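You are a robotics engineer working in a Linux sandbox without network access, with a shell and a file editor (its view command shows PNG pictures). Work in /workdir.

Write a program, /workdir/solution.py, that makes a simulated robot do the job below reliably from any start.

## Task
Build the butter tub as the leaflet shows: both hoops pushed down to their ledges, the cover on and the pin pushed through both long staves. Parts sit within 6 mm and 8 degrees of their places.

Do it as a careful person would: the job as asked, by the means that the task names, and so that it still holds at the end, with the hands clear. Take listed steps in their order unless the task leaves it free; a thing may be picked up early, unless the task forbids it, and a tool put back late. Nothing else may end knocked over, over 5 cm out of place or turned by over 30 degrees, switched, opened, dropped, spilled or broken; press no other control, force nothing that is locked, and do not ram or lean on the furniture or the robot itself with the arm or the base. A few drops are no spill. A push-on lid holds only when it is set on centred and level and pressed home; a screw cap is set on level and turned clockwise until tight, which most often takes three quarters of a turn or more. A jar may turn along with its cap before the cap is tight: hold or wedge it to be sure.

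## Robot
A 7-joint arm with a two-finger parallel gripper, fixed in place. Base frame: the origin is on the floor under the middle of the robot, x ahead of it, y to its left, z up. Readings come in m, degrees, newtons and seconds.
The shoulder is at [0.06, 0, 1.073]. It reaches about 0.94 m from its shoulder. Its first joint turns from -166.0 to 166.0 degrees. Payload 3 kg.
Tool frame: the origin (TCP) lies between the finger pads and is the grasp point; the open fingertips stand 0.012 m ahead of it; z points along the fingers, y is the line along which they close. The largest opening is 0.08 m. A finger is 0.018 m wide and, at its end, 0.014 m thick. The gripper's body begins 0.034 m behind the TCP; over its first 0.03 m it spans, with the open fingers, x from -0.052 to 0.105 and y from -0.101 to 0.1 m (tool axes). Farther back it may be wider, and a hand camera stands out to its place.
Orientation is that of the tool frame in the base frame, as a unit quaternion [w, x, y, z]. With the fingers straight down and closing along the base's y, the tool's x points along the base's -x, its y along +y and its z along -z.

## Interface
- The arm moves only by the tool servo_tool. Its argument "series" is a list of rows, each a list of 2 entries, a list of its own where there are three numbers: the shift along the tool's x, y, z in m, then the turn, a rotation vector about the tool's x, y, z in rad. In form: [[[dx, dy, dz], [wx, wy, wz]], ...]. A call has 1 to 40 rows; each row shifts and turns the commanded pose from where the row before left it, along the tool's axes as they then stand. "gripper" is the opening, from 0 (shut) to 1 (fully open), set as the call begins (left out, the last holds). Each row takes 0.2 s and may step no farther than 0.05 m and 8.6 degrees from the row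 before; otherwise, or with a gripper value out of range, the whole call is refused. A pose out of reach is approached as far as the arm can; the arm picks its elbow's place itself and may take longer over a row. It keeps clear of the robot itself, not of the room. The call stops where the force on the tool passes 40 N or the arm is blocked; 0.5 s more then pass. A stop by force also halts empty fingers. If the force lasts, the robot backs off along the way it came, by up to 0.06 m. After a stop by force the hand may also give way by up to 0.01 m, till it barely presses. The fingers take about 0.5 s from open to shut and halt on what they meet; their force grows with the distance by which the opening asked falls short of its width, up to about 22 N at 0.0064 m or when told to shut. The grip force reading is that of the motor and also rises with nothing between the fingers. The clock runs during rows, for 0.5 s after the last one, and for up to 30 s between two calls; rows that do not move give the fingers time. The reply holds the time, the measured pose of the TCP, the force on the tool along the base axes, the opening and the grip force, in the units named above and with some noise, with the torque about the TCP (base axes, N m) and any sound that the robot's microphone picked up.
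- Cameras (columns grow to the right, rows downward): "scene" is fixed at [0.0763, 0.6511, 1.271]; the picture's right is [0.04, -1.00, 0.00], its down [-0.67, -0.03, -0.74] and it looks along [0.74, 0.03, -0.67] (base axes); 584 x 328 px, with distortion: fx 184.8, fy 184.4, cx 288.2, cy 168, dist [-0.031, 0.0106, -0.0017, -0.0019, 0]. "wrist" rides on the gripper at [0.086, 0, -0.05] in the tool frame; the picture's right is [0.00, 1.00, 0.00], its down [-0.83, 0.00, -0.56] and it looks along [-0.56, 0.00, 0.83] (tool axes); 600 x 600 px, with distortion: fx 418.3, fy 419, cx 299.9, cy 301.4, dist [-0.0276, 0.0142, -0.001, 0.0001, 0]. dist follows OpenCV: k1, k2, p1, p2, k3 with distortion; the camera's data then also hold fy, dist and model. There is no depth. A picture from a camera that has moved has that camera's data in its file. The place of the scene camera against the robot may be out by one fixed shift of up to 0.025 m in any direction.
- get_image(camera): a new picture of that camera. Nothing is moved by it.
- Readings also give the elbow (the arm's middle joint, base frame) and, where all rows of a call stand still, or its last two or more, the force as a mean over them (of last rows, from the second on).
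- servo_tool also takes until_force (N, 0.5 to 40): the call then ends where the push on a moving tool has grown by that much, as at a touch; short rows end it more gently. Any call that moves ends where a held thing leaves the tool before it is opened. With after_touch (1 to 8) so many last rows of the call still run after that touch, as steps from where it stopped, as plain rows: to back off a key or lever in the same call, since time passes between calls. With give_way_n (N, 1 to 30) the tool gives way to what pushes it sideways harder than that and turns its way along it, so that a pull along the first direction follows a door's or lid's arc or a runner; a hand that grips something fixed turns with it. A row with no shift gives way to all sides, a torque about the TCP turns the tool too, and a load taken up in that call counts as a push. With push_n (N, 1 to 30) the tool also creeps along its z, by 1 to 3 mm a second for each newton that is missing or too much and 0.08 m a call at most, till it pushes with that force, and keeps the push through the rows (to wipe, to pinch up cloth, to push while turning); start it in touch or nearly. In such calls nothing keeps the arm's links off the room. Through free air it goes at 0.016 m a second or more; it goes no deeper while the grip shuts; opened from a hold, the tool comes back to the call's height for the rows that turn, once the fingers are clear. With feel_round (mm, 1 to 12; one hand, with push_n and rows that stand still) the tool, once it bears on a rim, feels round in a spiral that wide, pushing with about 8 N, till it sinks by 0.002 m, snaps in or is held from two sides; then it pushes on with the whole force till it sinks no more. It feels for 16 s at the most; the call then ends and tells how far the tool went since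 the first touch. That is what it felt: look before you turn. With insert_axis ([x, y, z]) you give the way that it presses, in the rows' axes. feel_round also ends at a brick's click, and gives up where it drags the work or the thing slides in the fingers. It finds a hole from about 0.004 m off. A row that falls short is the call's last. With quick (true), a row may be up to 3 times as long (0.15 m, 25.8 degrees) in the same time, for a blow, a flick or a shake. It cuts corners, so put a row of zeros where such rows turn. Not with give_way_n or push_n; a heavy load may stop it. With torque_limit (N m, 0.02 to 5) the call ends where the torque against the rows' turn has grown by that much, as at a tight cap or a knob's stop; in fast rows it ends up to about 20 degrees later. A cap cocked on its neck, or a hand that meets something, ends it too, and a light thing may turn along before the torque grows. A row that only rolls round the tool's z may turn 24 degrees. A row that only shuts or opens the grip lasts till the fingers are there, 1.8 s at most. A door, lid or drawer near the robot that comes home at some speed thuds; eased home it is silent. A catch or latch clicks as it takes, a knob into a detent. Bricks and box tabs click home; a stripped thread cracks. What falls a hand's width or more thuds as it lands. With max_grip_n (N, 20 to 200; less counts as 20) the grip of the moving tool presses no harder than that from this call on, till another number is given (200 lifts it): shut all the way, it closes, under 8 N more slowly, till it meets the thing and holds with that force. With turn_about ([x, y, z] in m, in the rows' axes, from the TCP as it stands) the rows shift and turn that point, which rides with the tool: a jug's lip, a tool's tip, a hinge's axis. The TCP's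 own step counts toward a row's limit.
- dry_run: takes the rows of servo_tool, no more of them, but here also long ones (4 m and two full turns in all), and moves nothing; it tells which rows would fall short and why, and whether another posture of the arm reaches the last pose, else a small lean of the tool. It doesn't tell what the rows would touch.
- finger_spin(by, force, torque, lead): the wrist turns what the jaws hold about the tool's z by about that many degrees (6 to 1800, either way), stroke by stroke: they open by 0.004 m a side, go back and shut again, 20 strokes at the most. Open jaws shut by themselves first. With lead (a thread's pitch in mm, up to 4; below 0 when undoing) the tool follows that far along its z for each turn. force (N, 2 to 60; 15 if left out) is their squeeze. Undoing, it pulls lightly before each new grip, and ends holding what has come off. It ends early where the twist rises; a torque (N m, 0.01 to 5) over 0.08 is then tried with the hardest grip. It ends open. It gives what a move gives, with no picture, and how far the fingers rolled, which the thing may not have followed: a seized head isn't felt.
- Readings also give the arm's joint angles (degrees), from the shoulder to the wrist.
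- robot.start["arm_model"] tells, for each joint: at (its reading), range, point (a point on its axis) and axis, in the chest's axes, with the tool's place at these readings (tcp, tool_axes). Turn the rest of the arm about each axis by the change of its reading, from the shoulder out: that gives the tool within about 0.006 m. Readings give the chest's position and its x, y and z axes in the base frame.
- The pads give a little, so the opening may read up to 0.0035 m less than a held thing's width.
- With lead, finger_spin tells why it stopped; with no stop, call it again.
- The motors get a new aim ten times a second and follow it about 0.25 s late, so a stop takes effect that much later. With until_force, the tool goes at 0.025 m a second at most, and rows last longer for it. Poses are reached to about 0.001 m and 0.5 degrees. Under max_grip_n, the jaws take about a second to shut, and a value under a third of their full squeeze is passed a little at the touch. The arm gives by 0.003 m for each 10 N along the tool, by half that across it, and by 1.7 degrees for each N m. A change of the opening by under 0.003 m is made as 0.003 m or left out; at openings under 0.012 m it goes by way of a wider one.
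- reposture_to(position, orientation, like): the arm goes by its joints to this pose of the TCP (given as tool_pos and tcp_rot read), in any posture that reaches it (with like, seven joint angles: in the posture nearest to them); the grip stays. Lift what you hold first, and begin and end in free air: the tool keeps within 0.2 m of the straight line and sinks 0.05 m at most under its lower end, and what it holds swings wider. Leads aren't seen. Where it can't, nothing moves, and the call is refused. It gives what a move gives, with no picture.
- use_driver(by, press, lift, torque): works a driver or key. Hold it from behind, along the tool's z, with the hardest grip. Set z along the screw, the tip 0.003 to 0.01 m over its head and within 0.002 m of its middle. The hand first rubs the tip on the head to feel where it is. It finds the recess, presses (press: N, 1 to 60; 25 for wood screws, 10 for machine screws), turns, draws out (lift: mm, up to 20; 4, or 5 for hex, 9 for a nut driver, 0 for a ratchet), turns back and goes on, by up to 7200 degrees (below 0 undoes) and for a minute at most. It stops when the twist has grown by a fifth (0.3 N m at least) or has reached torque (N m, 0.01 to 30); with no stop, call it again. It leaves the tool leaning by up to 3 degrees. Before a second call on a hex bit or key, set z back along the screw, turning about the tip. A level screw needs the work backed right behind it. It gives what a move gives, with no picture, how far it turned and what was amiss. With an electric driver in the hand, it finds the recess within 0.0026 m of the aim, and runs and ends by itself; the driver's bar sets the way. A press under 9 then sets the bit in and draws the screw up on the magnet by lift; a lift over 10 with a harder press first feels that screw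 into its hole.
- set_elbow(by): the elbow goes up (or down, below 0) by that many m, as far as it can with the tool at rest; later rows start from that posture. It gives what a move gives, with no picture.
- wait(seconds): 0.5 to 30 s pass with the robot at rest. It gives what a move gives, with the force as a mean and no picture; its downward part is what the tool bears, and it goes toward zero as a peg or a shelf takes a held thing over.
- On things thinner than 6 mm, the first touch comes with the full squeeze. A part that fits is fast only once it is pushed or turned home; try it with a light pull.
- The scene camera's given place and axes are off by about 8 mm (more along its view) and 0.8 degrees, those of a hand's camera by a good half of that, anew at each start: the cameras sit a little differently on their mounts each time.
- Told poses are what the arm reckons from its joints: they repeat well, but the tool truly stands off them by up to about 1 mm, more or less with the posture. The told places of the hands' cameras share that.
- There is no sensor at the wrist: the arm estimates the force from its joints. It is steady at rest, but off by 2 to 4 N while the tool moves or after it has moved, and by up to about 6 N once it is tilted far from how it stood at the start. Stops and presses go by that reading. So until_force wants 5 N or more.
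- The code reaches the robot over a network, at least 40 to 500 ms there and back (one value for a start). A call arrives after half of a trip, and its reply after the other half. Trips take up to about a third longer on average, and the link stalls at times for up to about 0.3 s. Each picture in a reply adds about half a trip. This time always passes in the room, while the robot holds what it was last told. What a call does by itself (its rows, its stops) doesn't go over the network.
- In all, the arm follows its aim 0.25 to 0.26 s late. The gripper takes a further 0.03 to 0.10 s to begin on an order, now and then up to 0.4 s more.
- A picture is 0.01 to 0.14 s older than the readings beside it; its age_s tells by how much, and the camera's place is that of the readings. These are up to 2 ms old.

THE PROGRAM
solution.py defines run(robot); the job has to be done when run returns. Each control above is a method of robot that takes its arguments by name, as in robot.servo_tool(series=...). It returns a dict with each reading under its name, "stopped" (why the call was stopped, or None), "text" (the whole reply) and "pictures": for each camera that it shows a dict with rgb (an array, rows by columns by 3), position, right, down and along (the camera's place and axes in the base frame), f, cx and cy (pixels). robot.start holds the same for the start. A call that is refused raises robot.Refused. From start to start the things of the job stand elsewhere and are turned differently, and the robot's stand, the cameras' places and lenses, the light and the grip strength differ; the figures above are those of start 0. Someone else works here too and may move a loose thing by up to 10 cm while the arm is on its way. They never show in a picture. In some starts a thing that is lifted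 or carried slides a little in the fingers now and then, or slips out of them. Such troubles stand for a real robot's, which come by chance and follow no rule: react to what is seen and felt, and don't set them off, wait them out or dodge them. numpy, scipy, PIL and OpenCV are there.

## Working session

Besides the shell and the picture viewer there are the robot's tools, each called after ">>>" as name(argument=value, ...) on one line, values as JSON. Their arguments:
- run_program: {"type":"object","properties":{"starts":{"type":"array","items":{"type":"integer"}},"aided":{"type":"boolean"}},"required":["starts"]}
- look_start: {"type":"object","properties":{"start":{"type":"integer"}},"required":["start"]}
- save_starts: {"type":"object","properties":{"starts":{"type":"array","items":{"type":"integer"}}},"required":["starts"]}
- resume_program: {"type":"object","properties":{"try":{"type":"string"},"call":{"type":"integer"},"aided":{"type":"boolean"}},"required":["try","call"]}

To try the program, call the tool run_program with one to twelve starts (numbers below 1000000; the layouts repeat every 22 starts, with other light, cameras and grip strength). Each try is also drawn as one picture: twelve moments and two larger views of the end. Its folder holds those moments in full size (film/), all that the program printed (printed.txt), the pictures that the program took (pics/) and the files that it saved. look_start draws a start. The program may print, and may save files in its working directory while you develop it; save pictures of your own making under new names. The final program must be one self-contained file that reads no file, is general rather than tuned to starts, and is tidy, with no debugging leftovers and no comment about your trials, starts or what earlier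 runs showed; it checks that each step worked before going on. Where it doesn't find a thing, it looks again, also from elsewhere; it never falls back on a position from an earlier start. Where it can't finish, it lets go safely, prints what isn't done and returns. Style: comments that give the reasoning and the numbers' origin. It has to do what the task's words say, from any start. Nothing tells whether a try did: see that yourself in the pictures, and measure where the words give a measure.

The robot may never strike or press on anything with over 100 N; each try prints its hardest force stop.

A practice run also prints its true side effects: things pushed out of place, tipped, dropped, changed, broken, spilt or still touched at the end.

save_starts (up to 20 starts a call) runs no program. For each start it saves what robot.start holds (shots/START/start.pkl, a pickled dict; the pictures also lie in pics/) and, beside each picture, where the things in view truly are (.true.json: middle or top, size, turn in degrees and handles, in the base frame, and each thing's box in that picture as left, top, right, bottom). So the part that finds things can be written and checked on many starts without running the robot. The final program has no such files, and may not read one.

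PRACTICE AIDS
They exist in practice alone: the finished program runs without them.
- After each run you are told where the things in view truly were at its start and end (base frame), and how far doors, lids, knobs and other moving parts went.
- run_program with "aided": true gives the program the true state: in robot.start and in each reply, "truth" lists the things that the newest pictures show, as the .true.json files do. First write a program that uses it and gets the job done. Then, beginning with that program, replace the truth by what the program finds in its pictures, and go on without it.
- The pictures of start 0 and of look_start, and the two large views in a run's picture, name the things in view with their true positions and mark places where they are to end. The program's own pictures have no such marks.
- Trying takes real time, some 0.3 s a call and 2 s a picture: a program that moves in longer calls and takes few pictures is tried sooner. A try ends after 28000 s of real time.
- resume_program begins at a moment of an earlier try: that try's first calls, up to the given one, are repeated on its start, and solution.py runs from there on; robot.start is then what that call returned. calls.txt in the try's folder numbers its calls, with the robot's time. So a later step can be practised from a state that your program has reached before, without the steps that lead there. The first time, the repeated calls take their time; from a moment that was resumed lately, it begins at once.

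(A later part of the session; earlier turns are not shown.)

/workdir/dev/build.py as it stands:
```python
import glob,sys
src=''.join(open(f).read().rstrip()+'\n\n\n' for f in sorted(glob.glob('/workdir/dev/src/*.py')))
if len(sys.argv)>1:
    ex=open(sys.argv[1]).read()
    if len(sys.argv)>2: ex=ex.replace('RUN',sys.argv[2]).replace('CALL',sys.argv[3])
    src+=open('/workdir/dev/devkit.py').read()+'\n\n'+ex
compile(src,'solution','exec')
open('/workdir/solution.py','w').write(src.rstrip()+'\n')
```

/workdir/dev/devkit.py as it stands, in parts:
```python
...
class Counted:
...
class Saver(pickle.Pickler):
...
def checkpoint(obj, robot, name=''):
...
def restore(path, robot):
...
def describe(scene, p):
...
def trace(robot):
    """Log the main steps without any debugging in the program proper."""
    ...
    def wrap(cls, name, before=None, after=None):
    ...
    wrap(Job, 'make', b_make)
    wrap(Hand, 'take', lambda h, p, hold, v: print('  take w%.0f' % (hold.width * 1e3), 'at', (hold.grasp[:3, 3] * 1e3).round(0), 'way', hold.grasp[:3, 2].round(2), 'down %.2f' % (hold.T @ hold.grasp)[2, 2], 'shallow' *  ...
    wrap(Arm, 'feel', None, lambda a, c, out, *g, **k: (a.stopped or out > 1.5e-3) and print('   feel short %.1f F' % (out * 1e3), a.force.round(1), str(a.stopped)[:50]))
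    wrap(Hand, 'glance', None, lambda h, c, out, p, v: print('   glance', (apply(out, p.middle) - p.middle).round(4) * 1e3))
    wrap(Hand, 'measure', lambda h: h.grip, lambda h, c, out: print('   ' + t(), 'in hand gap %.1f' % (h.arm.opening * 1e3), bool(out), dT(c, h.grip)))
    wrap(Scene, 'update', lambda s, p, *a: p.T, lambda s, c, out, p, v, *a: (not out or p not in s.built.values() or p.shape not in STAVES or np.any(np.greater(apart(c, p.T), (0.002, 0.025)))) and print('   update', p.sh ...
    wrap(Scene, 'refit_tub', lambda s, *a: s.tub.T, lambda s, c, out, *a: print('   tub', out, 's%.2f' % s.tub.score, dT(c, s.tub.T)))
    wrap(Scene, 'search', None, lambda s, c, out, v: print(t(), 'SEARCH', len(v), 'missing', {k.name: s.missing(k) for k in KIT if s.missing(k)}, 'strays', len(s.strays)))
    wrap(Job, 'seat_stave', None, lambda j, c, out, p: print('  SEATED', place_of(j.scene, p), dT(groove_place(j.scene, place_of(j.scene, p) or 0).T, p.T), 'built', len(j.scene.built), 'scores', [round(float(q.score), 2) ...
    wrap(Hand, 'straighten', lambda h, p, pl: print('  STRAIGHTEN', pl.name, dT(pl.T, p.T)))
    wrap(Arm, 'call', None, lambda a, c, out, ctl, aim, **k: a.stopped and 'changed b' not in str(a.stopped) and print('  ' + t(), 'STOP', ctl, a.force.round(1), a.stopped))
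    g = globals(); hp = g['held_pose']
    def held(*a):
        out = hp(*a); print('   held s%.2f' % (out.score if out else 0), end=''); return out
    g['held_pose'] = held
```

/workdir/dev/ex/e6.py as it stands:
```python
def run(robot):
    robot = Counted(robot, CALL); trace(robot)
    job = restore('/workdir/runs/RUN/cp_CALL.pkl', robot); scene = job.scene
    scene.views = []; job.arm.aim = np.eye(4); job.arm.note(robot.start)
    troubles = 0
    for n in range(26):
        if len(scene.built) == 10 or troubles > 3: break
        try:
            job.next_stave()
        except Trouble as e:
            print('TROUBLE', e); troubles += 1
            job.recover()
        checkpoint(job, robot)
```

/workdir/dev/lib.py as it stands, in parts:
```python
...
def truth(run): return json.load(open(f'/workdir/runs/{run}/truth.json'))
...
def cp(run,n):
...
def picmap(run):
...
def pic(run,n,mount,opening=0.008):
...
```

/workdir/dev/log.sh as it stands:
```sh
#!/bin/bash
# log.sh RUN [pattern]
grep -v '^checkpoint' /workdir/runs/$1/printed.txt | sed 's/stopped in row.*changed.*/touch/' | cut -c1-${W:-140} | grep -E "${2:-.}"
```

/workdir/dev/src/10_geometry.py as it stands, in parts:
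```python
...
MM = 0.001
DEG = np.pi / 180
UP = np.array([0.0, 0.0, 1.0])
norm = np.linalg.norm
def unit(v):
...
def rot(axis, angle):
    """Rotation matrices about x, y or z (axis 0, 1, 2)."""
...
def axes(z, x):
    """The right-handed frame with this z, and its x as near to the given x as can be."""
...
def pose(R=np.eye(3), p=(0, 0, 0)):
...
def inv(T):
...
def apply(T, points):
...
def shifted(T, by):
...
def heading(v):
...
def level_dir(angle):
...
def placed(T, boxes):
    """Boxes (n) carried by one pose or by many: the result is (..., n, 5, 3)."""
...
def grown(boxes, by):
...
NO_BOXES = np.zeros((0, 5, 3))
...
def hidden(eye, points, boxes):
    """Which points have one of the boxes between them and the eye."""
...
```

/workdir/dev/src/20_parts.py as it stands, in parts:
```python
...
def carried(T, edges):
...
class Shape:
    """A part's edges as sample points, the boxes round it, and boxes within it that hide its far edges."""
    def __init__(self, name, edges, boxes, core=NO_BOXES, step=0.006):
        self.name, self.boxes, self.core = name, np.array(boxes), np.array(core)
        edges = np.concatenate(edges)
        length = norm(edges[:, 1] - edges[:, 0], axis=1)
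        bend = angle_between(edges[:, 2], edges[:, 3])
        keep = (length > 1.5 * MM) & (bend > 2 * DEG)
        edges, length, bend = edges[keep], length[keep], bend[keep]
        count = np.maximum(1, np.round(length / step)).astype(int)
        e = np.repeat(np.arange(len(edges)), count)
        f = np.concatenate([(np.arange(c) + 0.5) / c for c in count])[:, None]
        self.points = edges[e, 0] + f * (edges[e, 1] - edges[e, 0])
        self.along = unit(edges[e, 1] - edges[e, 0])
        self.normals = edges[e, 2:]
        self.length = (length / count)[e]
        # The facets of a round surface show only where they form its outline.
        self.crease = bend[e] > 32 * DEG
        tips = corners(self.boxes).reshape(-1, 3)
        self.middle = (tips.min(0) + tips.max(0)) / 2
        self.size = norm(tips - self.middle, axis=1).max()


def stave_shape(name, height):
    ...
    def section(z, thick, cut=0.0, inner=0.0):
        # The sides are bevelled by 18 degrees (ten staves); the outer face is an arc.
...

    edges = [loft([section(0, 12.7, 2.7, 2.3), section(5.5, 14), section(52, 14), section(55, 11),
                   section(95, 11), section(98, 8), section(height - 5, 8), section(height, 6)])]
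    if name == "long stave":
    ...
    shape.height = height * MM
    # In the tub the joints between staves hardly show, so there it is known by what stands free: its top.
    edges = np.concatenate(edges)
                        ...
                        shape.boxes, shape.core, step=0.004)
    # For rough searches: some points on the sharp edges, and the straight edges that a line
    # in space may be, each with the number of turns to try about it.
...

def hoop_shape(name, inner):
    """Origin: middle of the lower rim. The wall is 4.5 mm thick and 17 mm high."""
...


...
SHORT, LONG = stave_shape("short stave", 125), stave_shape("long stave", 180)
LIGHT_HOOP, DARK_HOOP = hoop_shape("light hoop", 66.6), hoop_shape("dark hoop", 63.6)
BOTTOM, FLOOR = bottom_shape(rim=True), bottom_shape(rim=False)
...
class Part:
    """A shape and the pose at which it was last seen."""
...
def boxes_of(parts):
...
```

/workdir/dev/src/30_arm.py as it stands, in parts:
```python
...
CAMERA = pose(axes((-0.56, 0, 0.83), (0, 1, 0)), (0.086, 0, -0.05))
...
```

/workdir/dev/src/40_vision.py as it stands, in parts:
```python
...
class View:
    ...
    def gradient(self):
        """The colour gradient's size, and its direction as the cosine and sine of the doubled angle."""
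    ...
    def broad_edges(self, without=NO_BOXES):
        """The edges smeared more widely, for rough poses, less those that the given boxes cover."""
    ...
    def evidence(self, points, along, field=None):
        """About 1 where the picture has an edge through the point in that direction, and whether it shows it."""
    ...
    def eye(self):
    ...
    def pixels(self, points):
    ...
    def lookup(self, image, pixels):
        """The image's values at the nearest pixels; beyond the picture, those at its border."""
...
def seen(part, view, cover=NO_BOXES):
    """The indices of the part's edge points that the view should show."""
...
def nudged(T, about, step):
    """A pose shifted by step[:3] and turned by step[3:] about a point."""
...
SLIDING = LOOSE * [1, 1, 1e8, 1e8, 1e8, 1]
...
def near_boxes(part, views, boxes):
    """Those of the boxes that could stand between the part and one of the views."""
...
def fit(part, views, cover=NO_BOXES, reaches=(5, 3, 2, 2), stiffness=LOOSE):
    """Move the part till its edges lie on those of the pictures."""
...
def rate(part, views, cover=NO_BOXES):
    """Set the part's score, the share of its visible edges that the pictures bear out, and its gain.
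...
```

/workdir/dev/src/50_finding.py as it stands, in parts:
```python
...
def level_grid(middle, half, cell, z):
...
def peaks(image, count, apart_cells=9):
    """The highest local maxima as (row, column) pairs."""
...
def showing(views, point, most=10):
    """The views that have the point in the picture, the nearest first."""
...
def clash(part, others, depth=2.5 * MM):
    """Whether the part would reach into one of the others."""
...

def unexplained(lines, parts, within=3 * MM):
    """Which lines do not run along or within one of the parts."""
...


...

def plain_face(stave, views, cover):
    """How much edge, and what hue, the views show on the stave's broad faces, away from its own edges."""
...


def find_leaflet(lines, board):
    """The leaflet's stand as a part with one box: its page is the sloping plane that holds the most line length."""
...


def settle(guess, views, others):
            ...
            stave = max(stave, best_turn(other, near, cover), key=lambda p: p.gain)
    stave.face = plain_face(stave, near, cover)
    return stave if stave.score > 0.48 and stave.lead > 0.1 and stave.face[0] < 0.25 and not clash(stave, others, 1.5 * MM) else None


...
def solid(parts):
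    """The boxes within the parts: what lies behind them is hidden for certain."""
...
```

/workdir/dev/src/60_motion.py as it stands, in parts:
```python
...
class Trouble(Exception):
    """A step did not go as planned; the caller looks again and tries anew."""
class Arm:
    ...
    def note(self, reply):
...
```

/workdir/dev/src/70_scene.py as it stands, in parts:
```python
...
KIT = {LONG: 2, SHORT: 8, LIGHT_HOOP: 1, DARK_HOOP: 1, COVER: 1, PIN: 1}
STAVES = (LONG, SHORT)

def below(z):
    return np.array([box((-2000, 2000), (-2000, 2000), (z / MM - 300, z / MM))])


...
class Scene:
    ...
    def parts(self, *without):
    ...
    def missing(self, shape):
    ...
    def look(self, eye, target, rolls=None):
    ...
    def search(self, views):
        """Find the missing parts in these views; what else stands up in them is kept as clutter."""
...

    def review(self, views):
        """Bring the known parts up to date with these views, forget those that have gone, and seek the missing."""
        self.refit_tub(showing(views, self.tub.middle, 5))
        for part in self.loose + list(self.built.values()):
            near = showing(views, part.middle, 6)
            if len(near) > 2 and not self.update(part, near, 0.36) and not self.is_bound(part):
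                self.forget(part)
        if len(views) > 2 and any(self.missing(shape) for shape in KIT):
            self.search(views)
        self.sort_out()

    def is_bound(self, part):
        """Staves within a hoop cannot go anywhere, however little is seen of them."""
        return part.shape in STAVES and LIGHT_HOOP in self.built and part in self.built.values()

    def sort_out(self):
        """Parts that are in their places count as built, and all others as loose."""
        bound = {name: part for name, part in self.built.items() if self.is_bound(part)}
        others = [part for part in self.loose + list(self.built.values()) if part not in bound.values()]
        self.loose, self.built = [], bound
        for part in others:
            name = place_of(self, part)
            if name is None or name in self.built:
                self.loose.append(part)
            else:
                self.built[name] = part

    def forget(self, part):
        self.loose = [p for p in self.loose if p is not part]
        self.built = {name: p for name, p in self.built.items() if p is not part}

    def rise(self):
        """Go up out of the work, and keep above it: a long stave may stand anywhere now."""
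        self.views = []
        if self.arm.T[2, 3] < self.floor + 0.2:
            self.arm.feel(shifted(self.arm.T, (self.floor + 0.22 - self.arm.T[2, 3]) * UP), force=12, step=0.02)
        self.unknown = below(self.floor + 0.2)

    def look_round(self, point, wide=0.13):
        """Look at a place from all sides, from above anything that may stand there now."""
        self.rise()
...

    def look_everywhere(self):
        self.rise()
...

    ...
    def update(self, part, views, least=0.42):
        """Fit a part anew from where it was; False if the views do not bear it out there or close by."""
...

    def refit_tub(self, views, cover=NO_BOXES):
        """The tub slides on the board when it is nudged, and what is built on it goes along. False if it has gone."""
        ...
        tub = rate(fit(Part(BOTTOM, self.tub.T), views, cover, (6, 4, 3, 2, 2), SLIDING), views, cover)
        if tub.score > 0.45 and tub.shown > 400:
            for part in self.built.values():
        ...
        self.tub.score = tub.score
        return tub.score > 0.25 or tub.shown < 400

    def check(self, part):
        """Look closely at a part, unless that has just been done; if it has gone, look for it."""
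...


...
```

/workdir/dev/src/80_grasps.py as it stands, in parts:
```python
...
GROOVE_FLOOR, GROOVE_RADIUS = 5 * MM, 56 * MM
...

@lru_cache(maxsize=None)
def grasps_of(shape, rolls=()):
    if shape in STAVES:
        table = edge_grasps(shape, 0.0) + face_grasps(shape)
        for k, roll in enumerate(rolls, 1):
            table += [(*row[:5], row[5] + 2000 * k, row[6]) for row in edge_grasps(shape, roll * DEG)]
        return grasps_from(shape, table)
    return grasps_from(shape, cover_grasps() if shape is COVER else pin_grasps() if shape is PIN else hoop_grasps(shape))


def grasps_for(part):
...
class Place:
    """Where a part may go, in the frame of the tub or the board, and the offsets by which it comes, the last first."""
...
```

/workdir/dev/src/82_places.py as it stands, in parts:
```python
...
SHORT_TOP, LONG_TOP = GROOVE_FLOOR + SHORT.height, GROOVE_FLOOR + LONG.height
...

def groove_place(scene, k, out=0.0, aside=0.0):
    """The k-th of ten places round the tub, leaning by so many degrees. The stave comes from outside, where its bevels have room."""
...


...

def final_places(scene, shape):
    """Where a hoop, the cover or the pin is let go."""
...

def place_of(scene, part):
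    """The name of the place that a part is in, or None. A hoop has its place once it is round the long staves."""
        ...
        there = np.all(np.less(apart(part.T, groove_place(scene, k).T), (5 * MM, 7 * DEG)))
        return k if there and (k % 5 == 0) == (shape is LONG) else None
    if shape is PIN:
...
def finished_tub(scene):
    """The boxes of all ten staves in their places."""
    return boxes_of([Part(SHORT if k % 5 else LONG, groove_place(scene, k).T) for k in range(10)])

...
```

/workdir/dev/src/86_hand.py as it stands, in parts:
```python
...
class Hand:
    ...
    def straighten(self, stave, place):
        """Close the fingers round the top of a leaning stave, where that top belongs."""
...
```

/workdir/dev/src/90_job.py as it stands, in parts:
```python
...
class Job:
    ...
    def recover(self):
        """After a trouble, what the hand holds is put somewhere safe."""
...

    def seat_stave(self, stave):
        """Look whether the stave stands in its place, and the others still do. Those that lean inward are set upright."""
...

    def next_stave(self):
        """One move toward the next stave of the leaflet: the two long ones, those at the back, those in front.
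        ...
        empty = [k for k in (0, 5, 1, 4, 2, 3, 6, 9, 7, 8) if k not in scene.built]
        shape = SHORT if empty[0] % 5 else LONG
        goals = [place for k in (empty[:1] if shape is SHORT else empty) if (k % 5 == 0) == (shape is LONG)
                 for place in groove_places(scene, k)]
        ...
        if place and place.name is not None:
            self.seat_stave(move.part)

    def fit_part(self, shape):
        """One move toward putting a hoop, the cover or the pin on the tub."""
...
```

```bash
cd /workdir/dev; python - <<'E'
s=open('src/70_scene.py').read()
old=s[s.index("    def review(self, views):"):s.index("    def forget(self, part):")]
new='''    def review(self, views):
        """Bring the known parts up to date with these views, forget those that have gone, and seek the missing."""
        near = showing(views, self.tub.middle + 0.1 * UP, 7)
        if len(near) > 2:
            for k in self.review_tub(near, 0.2):
                if LIGHT_HOOP not in self.built:        # staves within a hoop cannot go anywhere
                    self.forget(self.built[k])
        for part in self.loose + [p for p in self.built.values() if p.shape not in STAVES]:
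            near = showing(views, part.middle, 6)
            if len(near) > 2 and not self.update(part, near, 0.36):
                self.forget(part)
        if len(views) > 2 and any(self.missing(shape) for shape in KIT):
            self.search(views)
        self.sort_out()

    def review_tub(self, views, least):
        """Refit the tub and the staves in its groove; gives the places of those that the views do not bear out."""
        self.refit_tub(views)
        doubtful = []
        for k in range(10):
            shape, stave = stave_for(k), self.built.get(k)
            if stave or self.missing(shape):
                cover = near_boxes(self.tub, views, solid(self.parts(stave)))
                fits = [rate(fit(Part(shape.crown, groove_place(self, k, lean).T), views, cover, (5, 3, 2), SLIDING), views, cover)
                        for lean in (0, 2, -2, -4, -6, -8)]
                # An empty place scores about 0.1, a stave 0.4 to 0.8. Most staves stand upright.
                crown = max(fits, key=lambda f: f.score + 0.1 * (f is fits[0]))
                if crown.score > (least if stave else 0.4):
                    self.built[k] = stave = stave or Part(shape, crown.T)
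                    stave.T, stave.score = crown.T, crown.score
                elif stave and crown.shown > 150:
                    doubtful.append(k)
        return doubtful

    def sort_out(self):
        """Parts that have come to their places count as built, and those that have left them as loose."""
        others = self.loose + [self.built.pop(shape) for shape in KIT if shape in self.built]
        self.loose = []
        for part in others:
            name = place_of(self, part)
            if name is None or name in self.built:
                self.loose.append(part)
            else:
                self.built[name] = part

'''
s=s.replace(old,new)
s=s.replace('''    def look_everywhere(self):''','''    def look_into_tub(self):
        """Three pictures from above, which show the tops of all the staves."""
        top = self.tub.T[:3, 3] + SHORT_TOP * UP
        start = heading(self.arm.T[:3, 3] - top)
        eyes = [top + 0.09 * level_dir(start + k * 120 * DEG) + 0.21 * UP for k in range(3)]
        return list(filter(None, (self.look(eye, top - 0.02 * UP) for eye in eyes)))

    def look_everywhere(self):''')
s=s.replace("if tub.score > 0.45 and tub.shown > 400:","if tub.score > 0.3 and tub.shown > 400:")
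s=s.replace("return tub.score > 0.25 or tub.shown < 400","return tub.score > 0.2 or tub.shown < 400")
s=s.replace('''def below(z):''','''def stave_for(k):
    """The kind of stave that belongs in the k-th of the ten places round the tub."""
    return SHORT if k % 5 else LONG


def below(z):''')
open('src/70_scene.py','w').write(s)
s=open('src/82_places.py').read()
s=s.replace("return k if there and (k % 5 == 0) == (shape is LONG) else None","return k if there and shape is stave_for(k) else None")
s=s.replace("Part(SHORT if k % 5 else LONG, groove_place","Part(stave_for(k), groove_place")
open('src/82_places.py','w').write(s)
s=open('src/90_job.py').read()
old=s[s.index("    def seat_stave"):s.index("    def next_stave")]
new='''    def seat_stave(self):
        """Look whether the new stave stands in its place, and the others still do. Those that lean inward are set upright."""
        scene = self.scene
        scene.sort_out()
        if scene.review_tub(scene.look_into_tub(), 0.3):
            scene.look_round(scene.tub.middle)
        for k, stave in scene.built.items():
            place = groove_place(scene, k, 0.7)
            if apply(inv(place.T) @ stave.T, stave.shape.height * UP)[0] < -0.045 * stave.shape.height:
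                self.hand.straighten(stave, place)

'''
s=s.replace(old,new).replace("self.seat_stave(move.part)","self.seat_stave()")
s=s.replace("shape = SHORT if empty[0] % 5 else LONG","shape = stave_for(empty[0])").replace("if (k % 5 == 0) == (shape is LONG)","if stave_for(k) is shape")
open('src/90_job.py','w').write(s)
s=open('devkit.py').read()
old=s[s.index("    wrap(Job, 'seat_stave'"):s.index("    wrap(Hand, 'straighten'")]
new='''    def tops(s):
        return ' '.join('%d:%.2f(%.1f,%.1f)' % (k, p.score, *(apply(inv(groove_place(s, k).T) @ p.T, p.shape.height * UP)[:2] * 1e3)) for k, p in sorted((k, p) for k, p in s.built.items() if p.shape in STAVES))
    wrap(Scene, 'review_tub', None, lambda s, c, out, *a: print('  TUB doubt', out, tops(s)))
'''
s=s.replace(old,new)
open('devkit.py','w').write(s)
E
cat > t3.py <<'E'
from lib import *
run='020_start0'; job=cp(run,459); sc=job.scene; m=job.arm.mount
class R: n=0; last={'clock':0}
trace(R)
sc.loose=[p for p in sc.loose if norm(apply(inv(sc.board.T),p.middle)-(-.374,-.134,.062))>0.01]
t=time.time()
sc.review([pic(run,c,m,0.013) for c in (498,501,504,507,510,513,516)]); print(time.time()-t)
print(list(sc.built))
T=truth(run); print(type(T), [ (x['name'],x.get('centre')) for x in (T['end'] if isinstance(T,dict) and 'end' in T else T) if 'bottom' in x['name']], sc.tub.T[:3,3])
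E
python t3.py; python build.py ex/e6.py 020_start0 459
```

```text
   tub True s0.41 [ 0.2 -0.7  0. ] [-0.   0.   0.2]
  TUB doubt [] 0:0.45(-0.2,-0.2) 1:0.63(-0.5,-0.0) 2:0.86(-0.9,-1.2) 3:0.63(-1.2,-1.0) 4:0.45(-1.2,1.1) 5:0.48(-0.8,0.6) 6:0.47(-1.4,0.6)
   update light hoop True s0.57 6 [ 0.2 -0.2 -0.1] [-0.2  0.1 -0. ]
   update pin True s0.44 6 [-0.3  1.1 -0.6] [ 0.6 -0.1  2.7]
1.4025673866271973
[3, 2, 4, 1, 0, 5, 6]Traceback (most recent call last):
  File "/workdir/dev/t3.py", line 9, in <module>
    T=truth(run); print(type(T), [ (x['name'],x.get('centre')) for x in (T['end'] if isinstance(T,dict) and 'end' in T else T) if 'bottom' in x['name']], sc.tub.T[:3,3])
  File "/workdir/dev/lib.py", line 15, in truth
    def truth(run): return json.load(open(f'/workdir/runs/{run}/truth.json'))
                                     ~~~~^^^^^^^^^^^^^^^^^^^^^^^^^^^^^^^^^^^
FileNotFoundError: [Errno 2] No such file or directory: '/workdir/runs/020_start0/truth.json'
```

>>> resume_program(try="020_start0", call=459, aided=true)

```text
start 0: the program ran to its end; ended at 1220 s after 268 calls; force stops 0; side effects: none; picture: runs/021_start0/film.png
truly, at the start (base frame, m): long stave middle [0.381, 0.594, 0.734], turned 12.0 degrees; short stave middle [0.177, 0.463, 0.731], turned -53.0 degrees; short stave middle [0.421, 0.486, 0.754], turned -147.0 degrees; short stave middle [0.349, 0.367, 0.753], turned -148.0 degrees; short stave middle [0.483, 0.135, 0.746], turned 120.0 degrees; long stave middle [0.245, 0.66, 0.727], turned -30.0 degrees; short stave middle [0.477, 0.227, 0.736], turned 48.0 degrees; short stave middle [0.402, 0.523, 0.792], turned -112.0 degrees; short stave middle [0.457, 0.205, 0.753], turned 139.0 degrees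; short stave middle [0.5, 0.316, 0.792], turned -115.0 degrees; light hoop middle [0.735, 0.149, 0.738], turned -45.0 degrees; dark hoop middle [0.756, -0.138, 0.738], turned -125.0 degrees; tub cover middle [0.897, 0.043, 0.746], turned -67.0 degrees; locking pin middle [0.575, 0.455, 0.733], turned -128.0 degrees; stave board middle [0.559, 0.219, 0.736], turned -45.0 degrees; tub bottom middle [0.594, 0.255, 0.744], turned -45.0 degrees
truly, at the end (base frame, m): long stave middle [0.558, 0.301, 0.825], turned 134.0 degrees; short stave middle [0.177, 0.463, 0.731], turned -54.0 degrees; short stave middle [0.609, 0.195, 0.797], turned -82.0 degrees; short stave middle [0.388, 0.268, 0.792], turned 135.0 degrees; short stave middle [0.592, 0.318, 0.797], turned 98.0 degrees; long stave middle [0.644, 0.212, 0.825], turned -46.0 degrees; short stave middle [0.662, 0.246, 0.797], turned -10.0 degrees; short stave middle [0.657, 0.283, 0.797], turned 26.0 degrees; short stave middle [0.63, 0.311, 0.797], turned 62.0 degrees; short stave middle [0.539, 0.267, 0.797], turned 170.0 degrees; dark hoop middle [0.756, -0.138, 0.738], turned -125.0 degrees; tub cover middle [0.897, 0.043, 0.746], turned -67.0 degrees; locking pin middle [0.575, 0.455, 0.733], turned -128.0 degrees; stave board middle [0.559, 0.219, 0.736], turned -45.0 degrees; tub bottom middle [0.601, 0.257, 0.744], turned -46.0 degrees
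 None
   held s0.69   [610 t997 c9] in hand gap 7.6 True [ 0.4 -0.6  0.1] [-0.1 -0.3 -0.2]
   tub False s0.11 [0. 0. 0.] [0. 0. 0.]
TROUBLE the tub is not where it was
   held s0.70   [616 t1010 c9] in hand gap 7.6 True [ 0.  -0.   0.9] [ 0.3  0.2 -0. ]
   feel short 4.7 F [ 1.4  1.7 -0.8] stopped in row 14: the force on the tool changed b
   feel short 1.6 F [-0.4  0.7 -1. ] None
checkpoint 619  t=1019 cpu=9
[619 t1019 c9] MOVE short stave (-155,-134,63) up [0. 0. 1.] -> 7 (-22,-59,68) c0.5
   update short stave True s0.73 2 [-0.3  1.1 -0.7] [-0.2 -0.   0.5]
  take w8 at [  4.   4. 111.] way [ 0.  0. -1.] down -1.00 
   glance [-0.1  0.   0. ]
   held s0.71   [640 t1052 c10] in hand gap 7.6 True [-0.6 -0.4  0.5] [ 0.2 -0.  -1.2]
   held s0.64   [646 t1065 c10] in hand gap 7.6 True [ 0.4 -0.  -0.3] [-0.2 -0.2  0.1]
   tub False s0.10 [0. 0. 0.] [0. 0. 0.]
TROUBLE the tub is not where it was
   held s0.69   [652 t1078 c10] in hand gap 7.6 True [ 0.5 -0.1  0.3] [ 0.2 -0.  -0.1]
   feel short 4.7 F [-1.9 -1.3  2.3] stopped in row 14: the force on the tool changed b
checkpoint 655  t=1086 cpu=10
[655 t1086 c10] MOVE short stave (-155,-135,63) up [0. 0. 1.] -> 7 (-22,-59,68) c0.5
   update short stave True s0.65 2 [-0.1  0.9 -0.5] [-0.  -0.1  0. ]
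  take w8 at [  4.   4. 111.] way [ 0.  0. -1.] down -1.00 
   glance [ 0.3 -0.1 -0.2]
   held s0.71   [676 t1119 c11] in hand gap 7.6 True [-0.3 -0.3  0.4] [ 0.1 -0.1 -0.7]
   held s0.67   [682 t1132 c11] in hand gap 7.6 True [-0.2 -0.1 -0.4] [-0.3 -0.  -0. ]
   tub False s0.11 [0. 0. 0.] [0. 0. 0.]
TROUBLE the tub is not where it was
   held s0.70   [688 t1145 c11] in hand gap 7.6 True [-0.1 -0.1  0.2] [0.4 0.1 0.1]
   feel short 4.2 F [-1.2 -0.4  1. ] stopped in row 14: the force on the tool changed b
checkpoint 691  t=1153 cpu=11
[691 t1153 c11] MOVE short stave (-155,-135,63) up [0. 0. 1.] -> 7 (-22,-59,68) c0.5
   update short stave True s0.75 2 [-0.4  0.7  0. ] [-0.1  0.2  0.6]
  take w8 at [  4.   4. 111.] way [ 0.  0. -1.] down -1.00 
   glance [-0.1  0.   0.1]
   held s0.70   [712 t1185 c12] in hand gap 7.6 True [-0.  -0.8 -0. ] [ 0.2 -0.2 -1. ]
   held s0.69   [718 t1198 c12] in hand gap 7.6 True [-0.5  0.4 -0.5] [-0.3  0.   0.1]
   tub False s0.13 [0. 0. 0.] [0. 0. 0.]
TROUBLE the tub is not where it was
   held s0.66   [724 t1211 c12] in hand gap 7.6 True [ 0.4 -0.4  0.4] [ 0.2 -0.  -0.1]
   feel short 4.5 F [-1.3 -0.5  0.5] stopped in row 14: the force on the tool changed b
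checkpoint 727  t=1220 cpu=12
```

```bash
cd /workdir/dev; W=200 ./log.sh 021_start0 | head -70
```

```text
[459 t743 c1] MOVE short stave (-374,-134,62) up [-0.  0.  1.] -> 6 (-52,-38,68) c1.6
   update short stave True s0.49 2 [-0.4 -0.6  0.6] [-0.5 -0.2  0.5]
  take w8 at [  4.   4. 117.] way [ 0.   -0.1  -0.99] down -0.99 
   glance [ 0.5 -0.3  0.4]
   held s0.63   [479 t771 c2] in hand gap 7.4 True [-1.  -0.2 -0.5] [-0.3  0.4 -0.9]
   held s0.61   [482 t777 c2] in hand gap 7.4 True [-0.3 -0.5  0.3] [ 0.2 -0.1  0.4]
   tub True s0.46 [0.2 0.1 0. ] [-0.   0.   2.4]
   feel short 4.1 F [0.2 1.2 1.5] touch
   tub True s0.44 [-0.3 -0.4 -0. ] [ 0.  -0.  -1.8]
  TUB doubt [] 0:0.66(-0.3,-0.1) 1:0.61(-0.6,-0.3) 2:0.73(-0.9,-1.1) 3:0.75(-1.0,-1.0) 4:0.57(-1.4,-0.3) 5:0.59(-1.2,0.0) 6:0.59(-1.4,2.1)
[494 t798 c4] MOVE short stave (-287,41,25) up [-0.95  0.08  0.31] -> None (-210,-135,63) c2.0
   update short stave True s0.77 2 [ 0.1 -0.4 -1.1] [ 0.4 -0.2 -0.1]
  take w38 at [ -1.   0. 114.] way [ 0.69  0.   -0.72] down -0.88 
   glance [-0.  0.  0.]
   held s0.82   [514 t833 c4] in hand gap 37.6 True [-0.3  1.7 -0.5] [ 0.6 -0.3 -0.5]
   held s0.75   [520 t842 c4] in hand gap 37.6 True [-0.1 -0.3 -0. ] [ 0.  -0.2 -0.4]
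   feel short 3.7 F [2.8 0.3 1. ] touch
[523 t850 c4] MOVE short stave (-210,-135,62) up [0. 0. 1.] -> 9 (52,-38,68) c1.5
   update short stave True s0.76 2 [ 0.  -0.1  0.3] [-0.1  0.2  0.2]
  take w8 at [  4.  -4. 121.] way [ 0.    0.1  -0.99] down -0.99 
   glance [-0.3  0.1  0.1]
   held s0.51   [541 t876 c5] in hand gap 7.2 True [-0.5 -0.1 -0.7] [0.2 0.2 0.9]
   held s0.63   [544 t883 c6] in hand gap 7.2 True [-0.5  0.3  0.3] [-0.1  0.3 -0. ]
   tub True s0.48 [0.8 0.3 0. ] [ 0.  -0.  -0.5]
   feel short 4.0 F [-1.8  1.3 -0.6] touch
   tub True s0.35 [ 0.1 -0.3  0. ] [ 0.   0.  -0.1]
  TUB doubt [] 0:0.68(-0.6,0.1) 1:0.70(-1.0,0.5) 2:0.69(-1.1,-0.3) 3:0.59(-1.1,0.2) 4:0.52(-1.4,0.4) 5:0.69(-1.0,1.5) 6:0.50(-0.9,2.7) 9:0.81(-1.4,-0.6)
[558 t907 c7] MOVE short stave (-253,-94,23) up [-0.95  0.1   0.28] -> None (-375,5,63) c2.0
   update short stave True s0.64 2 [ 0.4  0.5 -1.1] [ 0.4 -0.2 -1.1]
  take w38 at [ -1.   0. 111.] way [ 0.87  0.   -0.5 ] down -0.97 
   glance [0.1 0.2 0.1]
   held s0.63   [577 t936 c8] in hand gap 37.4 True [-0.4 -0.1 -0.9] [-0.3 -0.2 -0.1]
   held s0.75   [580 t942 c8] in hand gap 37.4 True [-1.  -0.5  0.4] [-0.   0.2  0.1]
   feel short 3.9 F [2.3 0.5 1.6] touch
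[583 t951 c8] MOVE short stave (-375,5,62) up [-0. -0.  1.] -> 7 (-19,-60,68) c0.5
   update short stave True s0.71 2 [ 1.7 -0.1  0.3] [ 0.3 -0.6  0.5]
  take w8 at [  4.   4. 111.] way [ 0.  0. -1.] down -1.00 
   glance [ 0.4 -0.3 -0.3]
   held s0.71   [600 t976 c8] in hand gap 7.6 True [-0.6 -0.5 -0. ] [-0.1 -0.3 -1. ]
   held s0.64   [605 t987 c9] in hand gap 7.6 True [ 0.6  0.6 -0.5] [-0.1 -0.2 -0.1]
   tub True s0.43 [-0.6  0.4 -0. ] [ 0.  -0.  -2.1]
   feel short 26.5 F [ 0.1 -0.6  1. ] touch
   feel short 1.8 F [ 0.4 -2.1 -1.4] None
   held s0.69   [610 t997 c9] in hand gap 7.6 True [ 0.4 -0.6  0.1] [-0.1 -0.3 -0.2]
   tub False s0.11 [0. 0. 0.] [0. 0. 0.]
TROUBLE the tub is not where it was
   held s0.70   [616 t1010 c9] in hand gap 7.6 True [ 0.  -0.   0.9] [ 0.3  0.2 -0. ]
   feel short 4.7 F [ 1.4  1.7 -0.8] touch
   feel short 1.6 F [-0.4  0.7 -1. ] None
[619 t1019 c9] MOVE short stave (-155,-134,63) up [0. 0. 1.] -> 7 (-22,-59,68) c0.5
   update short stave True s0.73 2 [-0.3  1.1 -0.7] [-0.2 -0.   0.5]
  take w8 at [  4.   4. 111.] way [ 0.  0. -1.] down -1.00 
   glance [-0.1  0.   0. ]
   held s0.71   [640 t1052 c10] in hand gap 7.6 True [-0.6 -0.4  0.5] [ 0.2 -0.  -1.2]
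   held s0.64   [646 t1065 c10] in hand gap 7.6 True [ 0.4 -0.  -0.3] [-0.2 -0.2  0.1]
   tub False s0.10 [0. 0. 0.] [0. 0. 0.]
TROUBLE the tub is not where it was
   held s0.69   [652 t1078 c10] in hand gap 7.6 True [ 0.5 -0.1  0.3] [ 0.2 -0.  -0.1]
   feel short 4.7 F [-1.9 -1.3  2.3] touch
[655 t1086 c10] MOVE short stave (-155,-135,63) up [0. 0. 1.] -> 7 (-22,-59,68) c0.5
   update short stave True s0.65 2 [-0.1  0.9 -0.5] [-0.  -0.1  0. ]
  take w8 at [  4.   4. 111.] way [ 0.  0. -1.] down -1.00 
   glance [ 0.3 -0.1 -0.2]
   held s0.71   [676 t1119 c11] in hand gap 7.6 True [-0.3 -0.3  0.4] [ 0.1 -0.1 -0.7]
   held s0.67   [682 t1132 c11] in hand gap 7.6 True [-0.2 -0.1 -0.4] [-0.3 -0.  -0. ]
   tub False s0.11 [0. 0. 0.] [0. 0. 0.]
TROUBLE the tub is not where it was
   held s0.70   [688 t1145 c11] in hand gap 7.6 True [-0.1 -0.1  0.2] [0.4 0.1 0.1]
   feel short 4.2 F [-1.2 -0.4  1. ] touch
[691 t1153 c11] MOVE short stave (-155,-135,63) up [0. 0. 1.] -> 7 (-22,-59,68) c0.5
```

```bash
cd /workdir/dev; python - <<'E'
s=open('src/20_parts.py').read()
old=s[s.index("    # In the tub the joints between staves hardly show"):s.index("    # For rough searches")]
s=s.replace(old,"")
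s=s.replace("""        edges = np.concatenate(edges)
        length = norm(""","""        self.edges = edges = np.concatenate(edges)
        length = norm(""")
s=s.replace('''def hoop_shape(name, inner):''','''@lru_cache(maxsize=None)
def crown_shape(stave, free_sides):
    """Joints hardly show, so a stave in the tub is known by its top and by its free sides (1 toward y, -1 away)."""
    y, z = stave.edges[:, :2, 1], stave.edges[:, :2, 2]
    at_side = np.abs(y).min(1) > 0.017
    shows = np.where(at_side, np.isin(np.sign(y[:, 0]), free_sides) & (z.min(1) > 0.05) | (z.max(1) > 0.13), z.min(1) > 0.119)
    return Shape(stave.name, [stave.edges[shows]], stave.boxes, stave.core, step=0.005)


def hoop_shape(name, inner):''')
# split the long stave's upper side edges at the short staves' top
s=s.replace("""section(95, 11), section(98, 8), section(height - 5, 8), section(height, 6)])]""",
"""section(95, 11), section(98, 8), *[section(125, 8)] * (height > 125),
                   section(height - 5, 8), section(height, 6)])]""")
open('src/20_parts.py','w').write(s)

s=open('src/70_scene.py').read()
old=s[s.index("    def refit_tub("):s.index("    def check(self, part):")]
new='''    def crown(self, k):
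        return crown_shape(stave_for(k), tuple(side for side in (-1, 1) if (k + side) % 10 not in self.built))

    def whole_tub(self):
        """The tub's bottom and what shows of its staves, as one part."""
        staves, own = {k: p for k, p in self.built.items() if p.shape in STAVES}, inv(self.tub.T)
        edges = [BOTTOM.edges] + [carried(own @ p.T, self.crown(k).edges) for k, p in staves.items()]
        return Part(Shape("tub", edges, BOTTOM.boxes, placed(own, solid([self.tub, *staves.values()]))), self.tub.T)

    def refit_tub(self, views, cover=NO_BOXES):
        """The tub slides on the board at a nudge, and what is built on it goes along. False if it is not found.

        A single view cannot tell how it is turned; with several it is sought farther off as well.
        """
        whole = self.whole_tub()
        others = self.loose + [p for p in self.built.values() if p.shape not in STAVES]
        cover = np.concatenate([cover, near_boxes(whole, views, boxes_of(others))])

        def attempt(T):
            stiffness = SLIDING * [1, 1, 1, 1, 1, 1 if len(views) > 1 else 1e4]
            return rate(fit(Part(whole.shape, T), views, cover, (5, 4, 3, 2, 2), stiffness), views, cover)

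        tub = attempt(whole.T)
        if tub.shown < 400:
            return True
        if tub.score < 0.35 and len(views) > 1:
            tub = max([tub] + [attempt(T) for T in slid_poses(whole, views)], key=lambda p: p.score)
        self.tub.score = tub.score
        if tub.score < 0.25 or (len(views) == 1 and norm(tub.middle - whole.middle) > 3 * MM):
            return False
        for part in self.built.values():
            part.T = tub.T @ inv(self.tub.T) @ part.T
        self.tub.T = tub.T
        return True

'''
s=s.replace(old,new)
s=s.replace("Part(shape.crown, groove_place(self, k, lean).T)","Part(self.crown(k), groove_place(self, k, lean).T)")
s=s.replace('''        self.refit_tub(views)
        doubtful = []
''','''        if not self.refit_tub(views):
            raise Trouble("the tub is not to be seen")
        doubtful = []
''')
open('src/70_scene.py','w').write(s)

s=open('src/50_finding.py').read()
s=s.replace('''def unexplained(lines''','''def slid_poses(part, views, count=8):
    """Likely poses of a part that may have been slid by up to 0.12 m and turned by up to 32 degrees."""
    shifts = level_grid((0, 0), 0.12, 3 * MM, 0)
    fields = [(view, view.broad_edges(), seen(part, view)[::4]) for view in views]
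    found = []
    for T in part.T @ pose(rot(2, np.arange(-32, 33, 4) * DEG)):
        merit = sum(view.evidence(shifts[:, :, None] + np.float32(apply(T, part.shape.points[i])),
                                  part.shape.along[i] @ T[:3, :3].T, field)[0].sum(2) for view, field, i in fields)
        found += [(merit[cell], shifted(T, shifts[cell])) for cell in peaks(np.float32(merit), 2)]
    return [T for _, T in sorted(found, key=lambda f: -f[0])[:count]]


def unexplained(lines''')
s=s.replace('''    stave.face = plain_face(stave, near, cover)
    return stave if stave.score > 0.48 and stave.lead > 0.1 and stave.face[0] < 0.25 and not clash(stave, others, 1.5 * MM) else None''',
'''    sure = stave.score > 0.48 and stave.lead > 0.1 and busy_share(stave, near, cover) < 0.25
    return stave if sure and not clash(stave, others, 1.5 * MM) else None''')
old=s[s.index("def plain_face"):s.index("def find_leaflet")]
new='''def busy_share(stave, views, cover):
    """The share of the stave's broad faces on which the views show edges; a true stave's faces are plain."""
    y, z = np.meshgrid((-9, -3, 3, 9), [h for h in np.r_[14:46:6, 63:90:6, 106:146:6] if h * MM < stave.shape.height - 0.01])
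    busy = []
    for view in views:
        facing = unit(apply(inv(stave.T), view.eye) - stave.shape.middle)[0]
        if abs(facing) > 0.55:
            x = (facing > 0) * np.where(z < 53, 14, np.where(z < 96, 11, 8))
            points = apply(stave.T, np.c_[x.ravel(), y.ravel(), z.ravel()] * MM)
            u = view.pixels(points[view.shows(points) & ~hidden(view.eye, points, cover)])
            busy += list(view.lookup(view.gradient[0], u) > 3.5 * view.grain)
    return np.mean(busy) if len(busy) >= 20 else 0.0


'''
s=s.replace(old,new)
open('src/50_finding.py','w').write(s)

s=open('src/82_places.py').read()
old=s[s.index("def groove_place(scene"):s.index("def final_places")]
new='''def groove_place(scene, k, out=0.0, aside=0.0, along=0.0):
    """The k-th of ten places round the tub, leaning by so many degrees and shifted along the groove.

    The stave comes from outside, where its bevels have room, but steeply: then it wedges
    its neighbours aside, whereas a level push would slide the tub.
    """
    turn = k * 36 * DEG
    local = pose(rot(2, turn + along / GROOVE_RADIUS)) @ pose(p=(GROOVE_RADIUS, 0, GROOVE_FLOOR))
    local = local @ nudged(np.eye(4), np.array([7, 0, 12]) * MM, np.array([0, 0, 0, -aside, out, 0]) * DEG)
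    outside = 0.08 * UP + 0.016 * level_dir(turn)
    return Place(scene.tub, local, [0.028 * UP, outside, outside + 0.01 * UP], 0.05 * out, name=k)


def groove_places(scene, k):
    """A stave that leans outward rights itself when let go; one that leans inward may stay so.

    It goes midway between two neighbours, and keeps 0.9 of the joint's 1.4 mm from a single one.
    Next to a long stave, a lean out and away from it makes room for the hand's body.
    """
    offsets = {side: apply(inv(groove_place(scene, j).T) @ scene.built[j].T, 0.1 * UP)[1]
               for side, j in ((-1, (k - 1) % 10), (1, (k + 1) % 10)) if j in scene.built}
    along = (np.mean(list(offsets.values())) if len(offsets) == 2
             else sum(side * min(0, side * offset + 0.5 * MM) for side, offset in offsets.items()))
    away = {1: 1, 4: -1}.get(k % 5)
    return [groove_place(scene, k, 0.7, 0, along)] + ([groove_place(scene, k, 2, away, along)] if away and len(offsets) < 2 else [])


'''
s=s.replace(old,new)
open('src/82_places.py','w').write(s)
E
cat > t3.py <<'E'
from lib import *
class R: n=0; last={'clock':0}
trace(R)
run='021_start0'; pm=picmap(run); print(sorted(pm)[:60])
job=cp(run,523); sc=job.scene; m=job.arm.mount
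job=cp(run,558); sc=job.scene; m=job.arm.mount
c=[x for x in sorted(pm) if 545<x<=558]; print(c)
sc.review_tub([pic(run,x,m,0.013) for x in c],0.3)
print(sc.tub.T[:3,3],heading(sc.tub.T[:3,0])/DEG)
for x in (605,610,646):
    j=cp(run,619); T=sc.tub.T; B={k:p.T for k,p in sc.built.items()}
    v=pic(run,x,m,0.008); tool=v.told@inv(CAMERA)
    g=inv(grasps_of(SHORT).T[0]); 
    held=placed(tool@pose(axes((0,0,-1),(0,1,0)),(0.004,-0.004,0.111)),grown(SHORT.boxes,0.005))
    sc.refit_tub([v],held); sc.tub.T=T
    for k in B: sc.built[k].T=B[k]
t=time.time(); sc.refit_tub([pic(run,x,m,0.008) for x in (610,646,682)],held); print(time.time()-t,sc.tub.T[:3,3])
E
python t3.py
```

```text
[459, 462, 468, 472, 479, 482, 488, 491, 494, 498, 501, 507, 514, 520, 526, 530, 534, 541, 544, 552, 555, 558, 561, 564, 570, 577, 580, 586, 589, 593, 600, 605, 610, 616, 622, 627, 633, 640, 646, 652, 658, 663, 669, 676, 682, 688, 694, 699, 705, 712, 718, 724]
[552, 555, 558]
   tub True s0.53 [ 0.   0.1 -0. ] [-0.   0.  -0.3]
  TUB doubt [] 0:0.67(-0.6,0.2) 1:0.64(-1.0,0.2) 2:0.68(-1.1,-0.2) 3:0.52(-1.1,0.4) 4:0.53(-1.4,0.8) 5:0.65(-1.0,1.0) 6:0.53(-0.9,2.6) 9:0.71(-1.3,-0.6)
[0.5944 0.2542 0.73  ] -45.39195501245907
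   tub True s0.40 [-0.4  0.7 -0. ] [-0.  0.  0.]
   tub False s0.09 [0. 0. 0.] [0. 0. 0.]
   tub False s0.13 [0. 0. 0.] [0. 0. 0.]
   tub True s0.37 [2.5 6.9 0. ] [ 0.   0.  -0.7]
1.2481873035430908 [0.601  0.2572 0.73  ]
```

```bash
cd /workdir/dev; cat > ex/e6.py <<'E'
def run(robot):
    robot = Counted(robot, CALL); trace(robot)
    job = restore('/workdir/runs/RUN/cp_CALL.pkl', robot); scene = job.scene
    scene.views = []; job.arm.aim = np.eye(4); job.arm.note(robot.start)
    troubles = 0
    for n in range(26):
        if LIGHT_HOOP in scene.built or troubles > 2: break
        try:
            if len(scene.built) < 10: job.next_stave()
            else: job.fit_part(LIGHT_HOOP)
        except Trouble as e:
            print('TROUBLE', e); troubles += 1
            job.recover()
        checkpoint(job, robot)
    print([describe(scene, p) for p in scene.parts() if p.shape is LIGHT_HOOP])
E
python build.py ex/e6.py 021_start0 558
```

```text
(no output)
```

>>> resume_program(try="021_start0", call=558, aided=true)

```text
start 0: the program ran to its end; ended at 1439 s after 373 calls; force stops 0; side effects: none; picture: runs/022_start0/film.png
truly, at the start (base frame, m): long stave middle [0.381, 0.594, 0.734], turned 12.0 degrees; short stave middle [0.177, 0.463, 0.731], turned -53.0 degrees; short stave middle [0.421, 0.486, 0.754], turned -147.0 degrees; short stave middle [0.349, 0.367, 0.753], turned -148.0 degrees; short stave middle [0.483, 0.135, 0.746], turned 120.0 degrees; long stave middle [0.245, 0.66, 0.727], turned -30.0 degrees; short stave middle [0.477, 0.227, 0.736], turned 48.0 degrees; short stave middle [0.402, 0.523, 0.792], turned -112.0 degrees; short stave middle [0.457, 0.205, 0.753], turned 139.0 degrees;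 short stave middle [0.5, 0.316, 0.792], turned -115.0 degrees; light hoop middle [0.735, 0.149, 0.738], turned -45.0 degrees; dark hoop middle [0.756, -0.138, 0.738], turned -125.0 degrees; tub cover middle [0.897, 0.043, 0.746], turned -67.0 degrees; locking pin middle [0.575, 0.455, 0.733], turned -128.0 degrees; stave board middle [0.559, 0.219, 0.736], turned -45.0 degrees; tub bottom middle [0.594, 0.255, 0.744], turned -45.0 degrees
truly, at the end (base frame, m): long stave middle [0.551, 0.296, 0.825], turned 135.0 degrees; short stave middle [0.566, 0.199, 0.797], turned -116.0 degrees; short stave middle [0.604, 0.194, 0.798], turned -81.0 degrees; short stave middle [0.539, 0.225, 0.797], turned -152.0 degrees; short stave middle [0.584, 0.314, 0.798], turned 99.0 degrees; long stave middle [0.637, 0.211, 0.825], turned -45.0 degrees; short stave middle [0.655, 0.245, 0.798], turned -9.0 degrees; short stave middle [0.649, 0.282, 0.798], turned 27.0 degrees; short stave middle [0.622, 0.309, 0.798], turned 65.0 degrees; short stave middle [0.533, 0.263, 0.797], turned 171.0 degrees; light hoop middle [0.594, 0.255, 0.819], turned -45.0 degrees; dark hoop middle [0.756, -0.138, 0.738], turned -125.0 degrees; tub cover middle [0.897, 0.043, 0.746], turned -67.0 degrees; locking pin middle [0.575, 0.455, 0.733], turned -128.0 degrees
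3) c0.3
   update light hoop True s0.59 2 [-0.   0.4 -0.3] [0.5 0.2 0. ]
  take w5 at [69.  0. 21.] way [ 0.  0. -1.] down -1.00 
   glance [-0.  -0.  -0.1]
   held s0.78   [719 t1165 c8] in hand gap 4.4 True [ 0.8 -0.5  0.5] [ 0.1 -0.   0. ]
   held s0.68   [724 t1171 c9] in hand gap 4.4 True [ 0.1 -0.3  0.3] [-0.1  0.1 -0. ]
   tub True s0.61 [0. 0. 0.] [ 0.  0. -0.]
   tub True s0.29 [-1.1 -0.1 -0. ] [-0.  -0.   0.2]
  TUB doubt [] 0:0.55(-1.8,0.2) 1:0.66(-1.0,-0.1) 2:0.70(-0.8,-1.0) 3:0.58(-2.0,-1.0) 4:0.68(-4.4,-0.4) 5:0.49(-5.5,1.2) 6:0.47(-1.8,1.4) 7:0.70(-0.7,1.0) 8:0.55(-1.2,0.2) 9:0.62(-1.2,0.5)
   update light hoop False s0.59 5 [0. 0. 0.] [0. 0. 0.]
   update pin True s0.43 3 [0.6 1.3 0.4] [ 0.7 -0.2  1.8]
[748 t1206 c15] SEARCH 7 missing {'light hoop': 1} strays 0
checkpoint 748  t=1206 cpu=15
   tub True s0.45 [-0.2 -0.1 -0. ] [-0.  -0.  -0.2]
  TUB doubt [] 0:0.59(-2.1,0.1) 1:0.62(-0.9,-1.1) 2:0.76(-0.8,-0.6) 3:0.70(-1.9,-1.5) 4:0.49(-4.3,-0.4) 5:0.55(-5.4,1.3) 6:0.23(-0.5,1.2) 7:0.72(-0.9,1.0) 8:0.43(-0.4,2.8) 9:0.77(-1.1,0.4)
   update dark hoop True s0.77 4 [0.  0.  0.1] [-0.   0.1 -0. ]
   update cover True s0.67 6 [-0.1 -0.1 -0.2] [-0.1 -0.1 -0.2]
   update pin True s0.51 6 [-0.2 -1.3  0.2] [-0.6  0.2 -0.7]
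[809 t1283 c21] SEARCH 20 missing {'light hoop': 1} strays 1
TROUBLE the light hoop cannot be taken
checkpoint 809  t=1283 cpu=21
   tub True s0.44 [-0.1  0.2 -0. ] [-0. -0. -0.]
  TUB doubt [] 0:0.59(-2.2,0.3) 1:0.64(-1.0,-0.5) 2:0.73(-0.8,-0.3) 3:0.72(-1.9,-1.5) 4:0.59(-4.2,0.2) 5:0.53(-5.4,1.2) 6:0.39(-2.1,1.0) 7:0.70(-0.9,0.8) 8:0.64(-1.3,0.4) 9:0.79(-1.1,0.3)
   update dark hoop True s0.71 5 [-0.2  0.   0.1] [ 0.1 -0.  -0. ]
   update cover True s0.67 5 [-0.  -0.  -0.2] [ 0.   0.1 -0. ]
   update pin True s0.51 6 [ 0.2  0.  -0.1] [ 0.  -0.1 -2. ]
[870 t1360 c27] SEARCH 20 missing {'light hoop': 1} strays 3
TROUBLE the light hoop cannot be taken
checkpoint 870  t=1360 cpu=27
   tub True s0.48 [ 0.1 -0.2  0. ] [ 0.  -0.  -0.1]
  TUB doubt [] 0:0.58(-2.2,0.3) 1:0.63(-0.9,-0.4) 2:0.75(-0.7,-0.3) 3:0.71(-1.8,-1.5) 4:0.60(-4.2,-0.5) 5:0.54(-5.2,1.2) 6:0.32(-1.1,2.7) 7:0.73(-0.9,1.3) 8:0.62(-1.2,0.6) 9:0.78(-1.2,0.3)
   update dark hoop True s0.71 5 [-0.  -0.1 -0. ] [-0.   0.1  0. ]
   update cover True s0.66 5 [-0.   0.1  0.1] [-0.  -0.1 -0.2]
   update pin True s0.49 6 [-0.2 -0.1  0. ] [ 0.   0.  -0.1]
[931 t1438 c33] SEARCH 20 missing {'light hoop': 1} strays 0
TROUBLE the light hoop cannot be taken
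checkpoint 931  t=1438 cpu=33
[]
```

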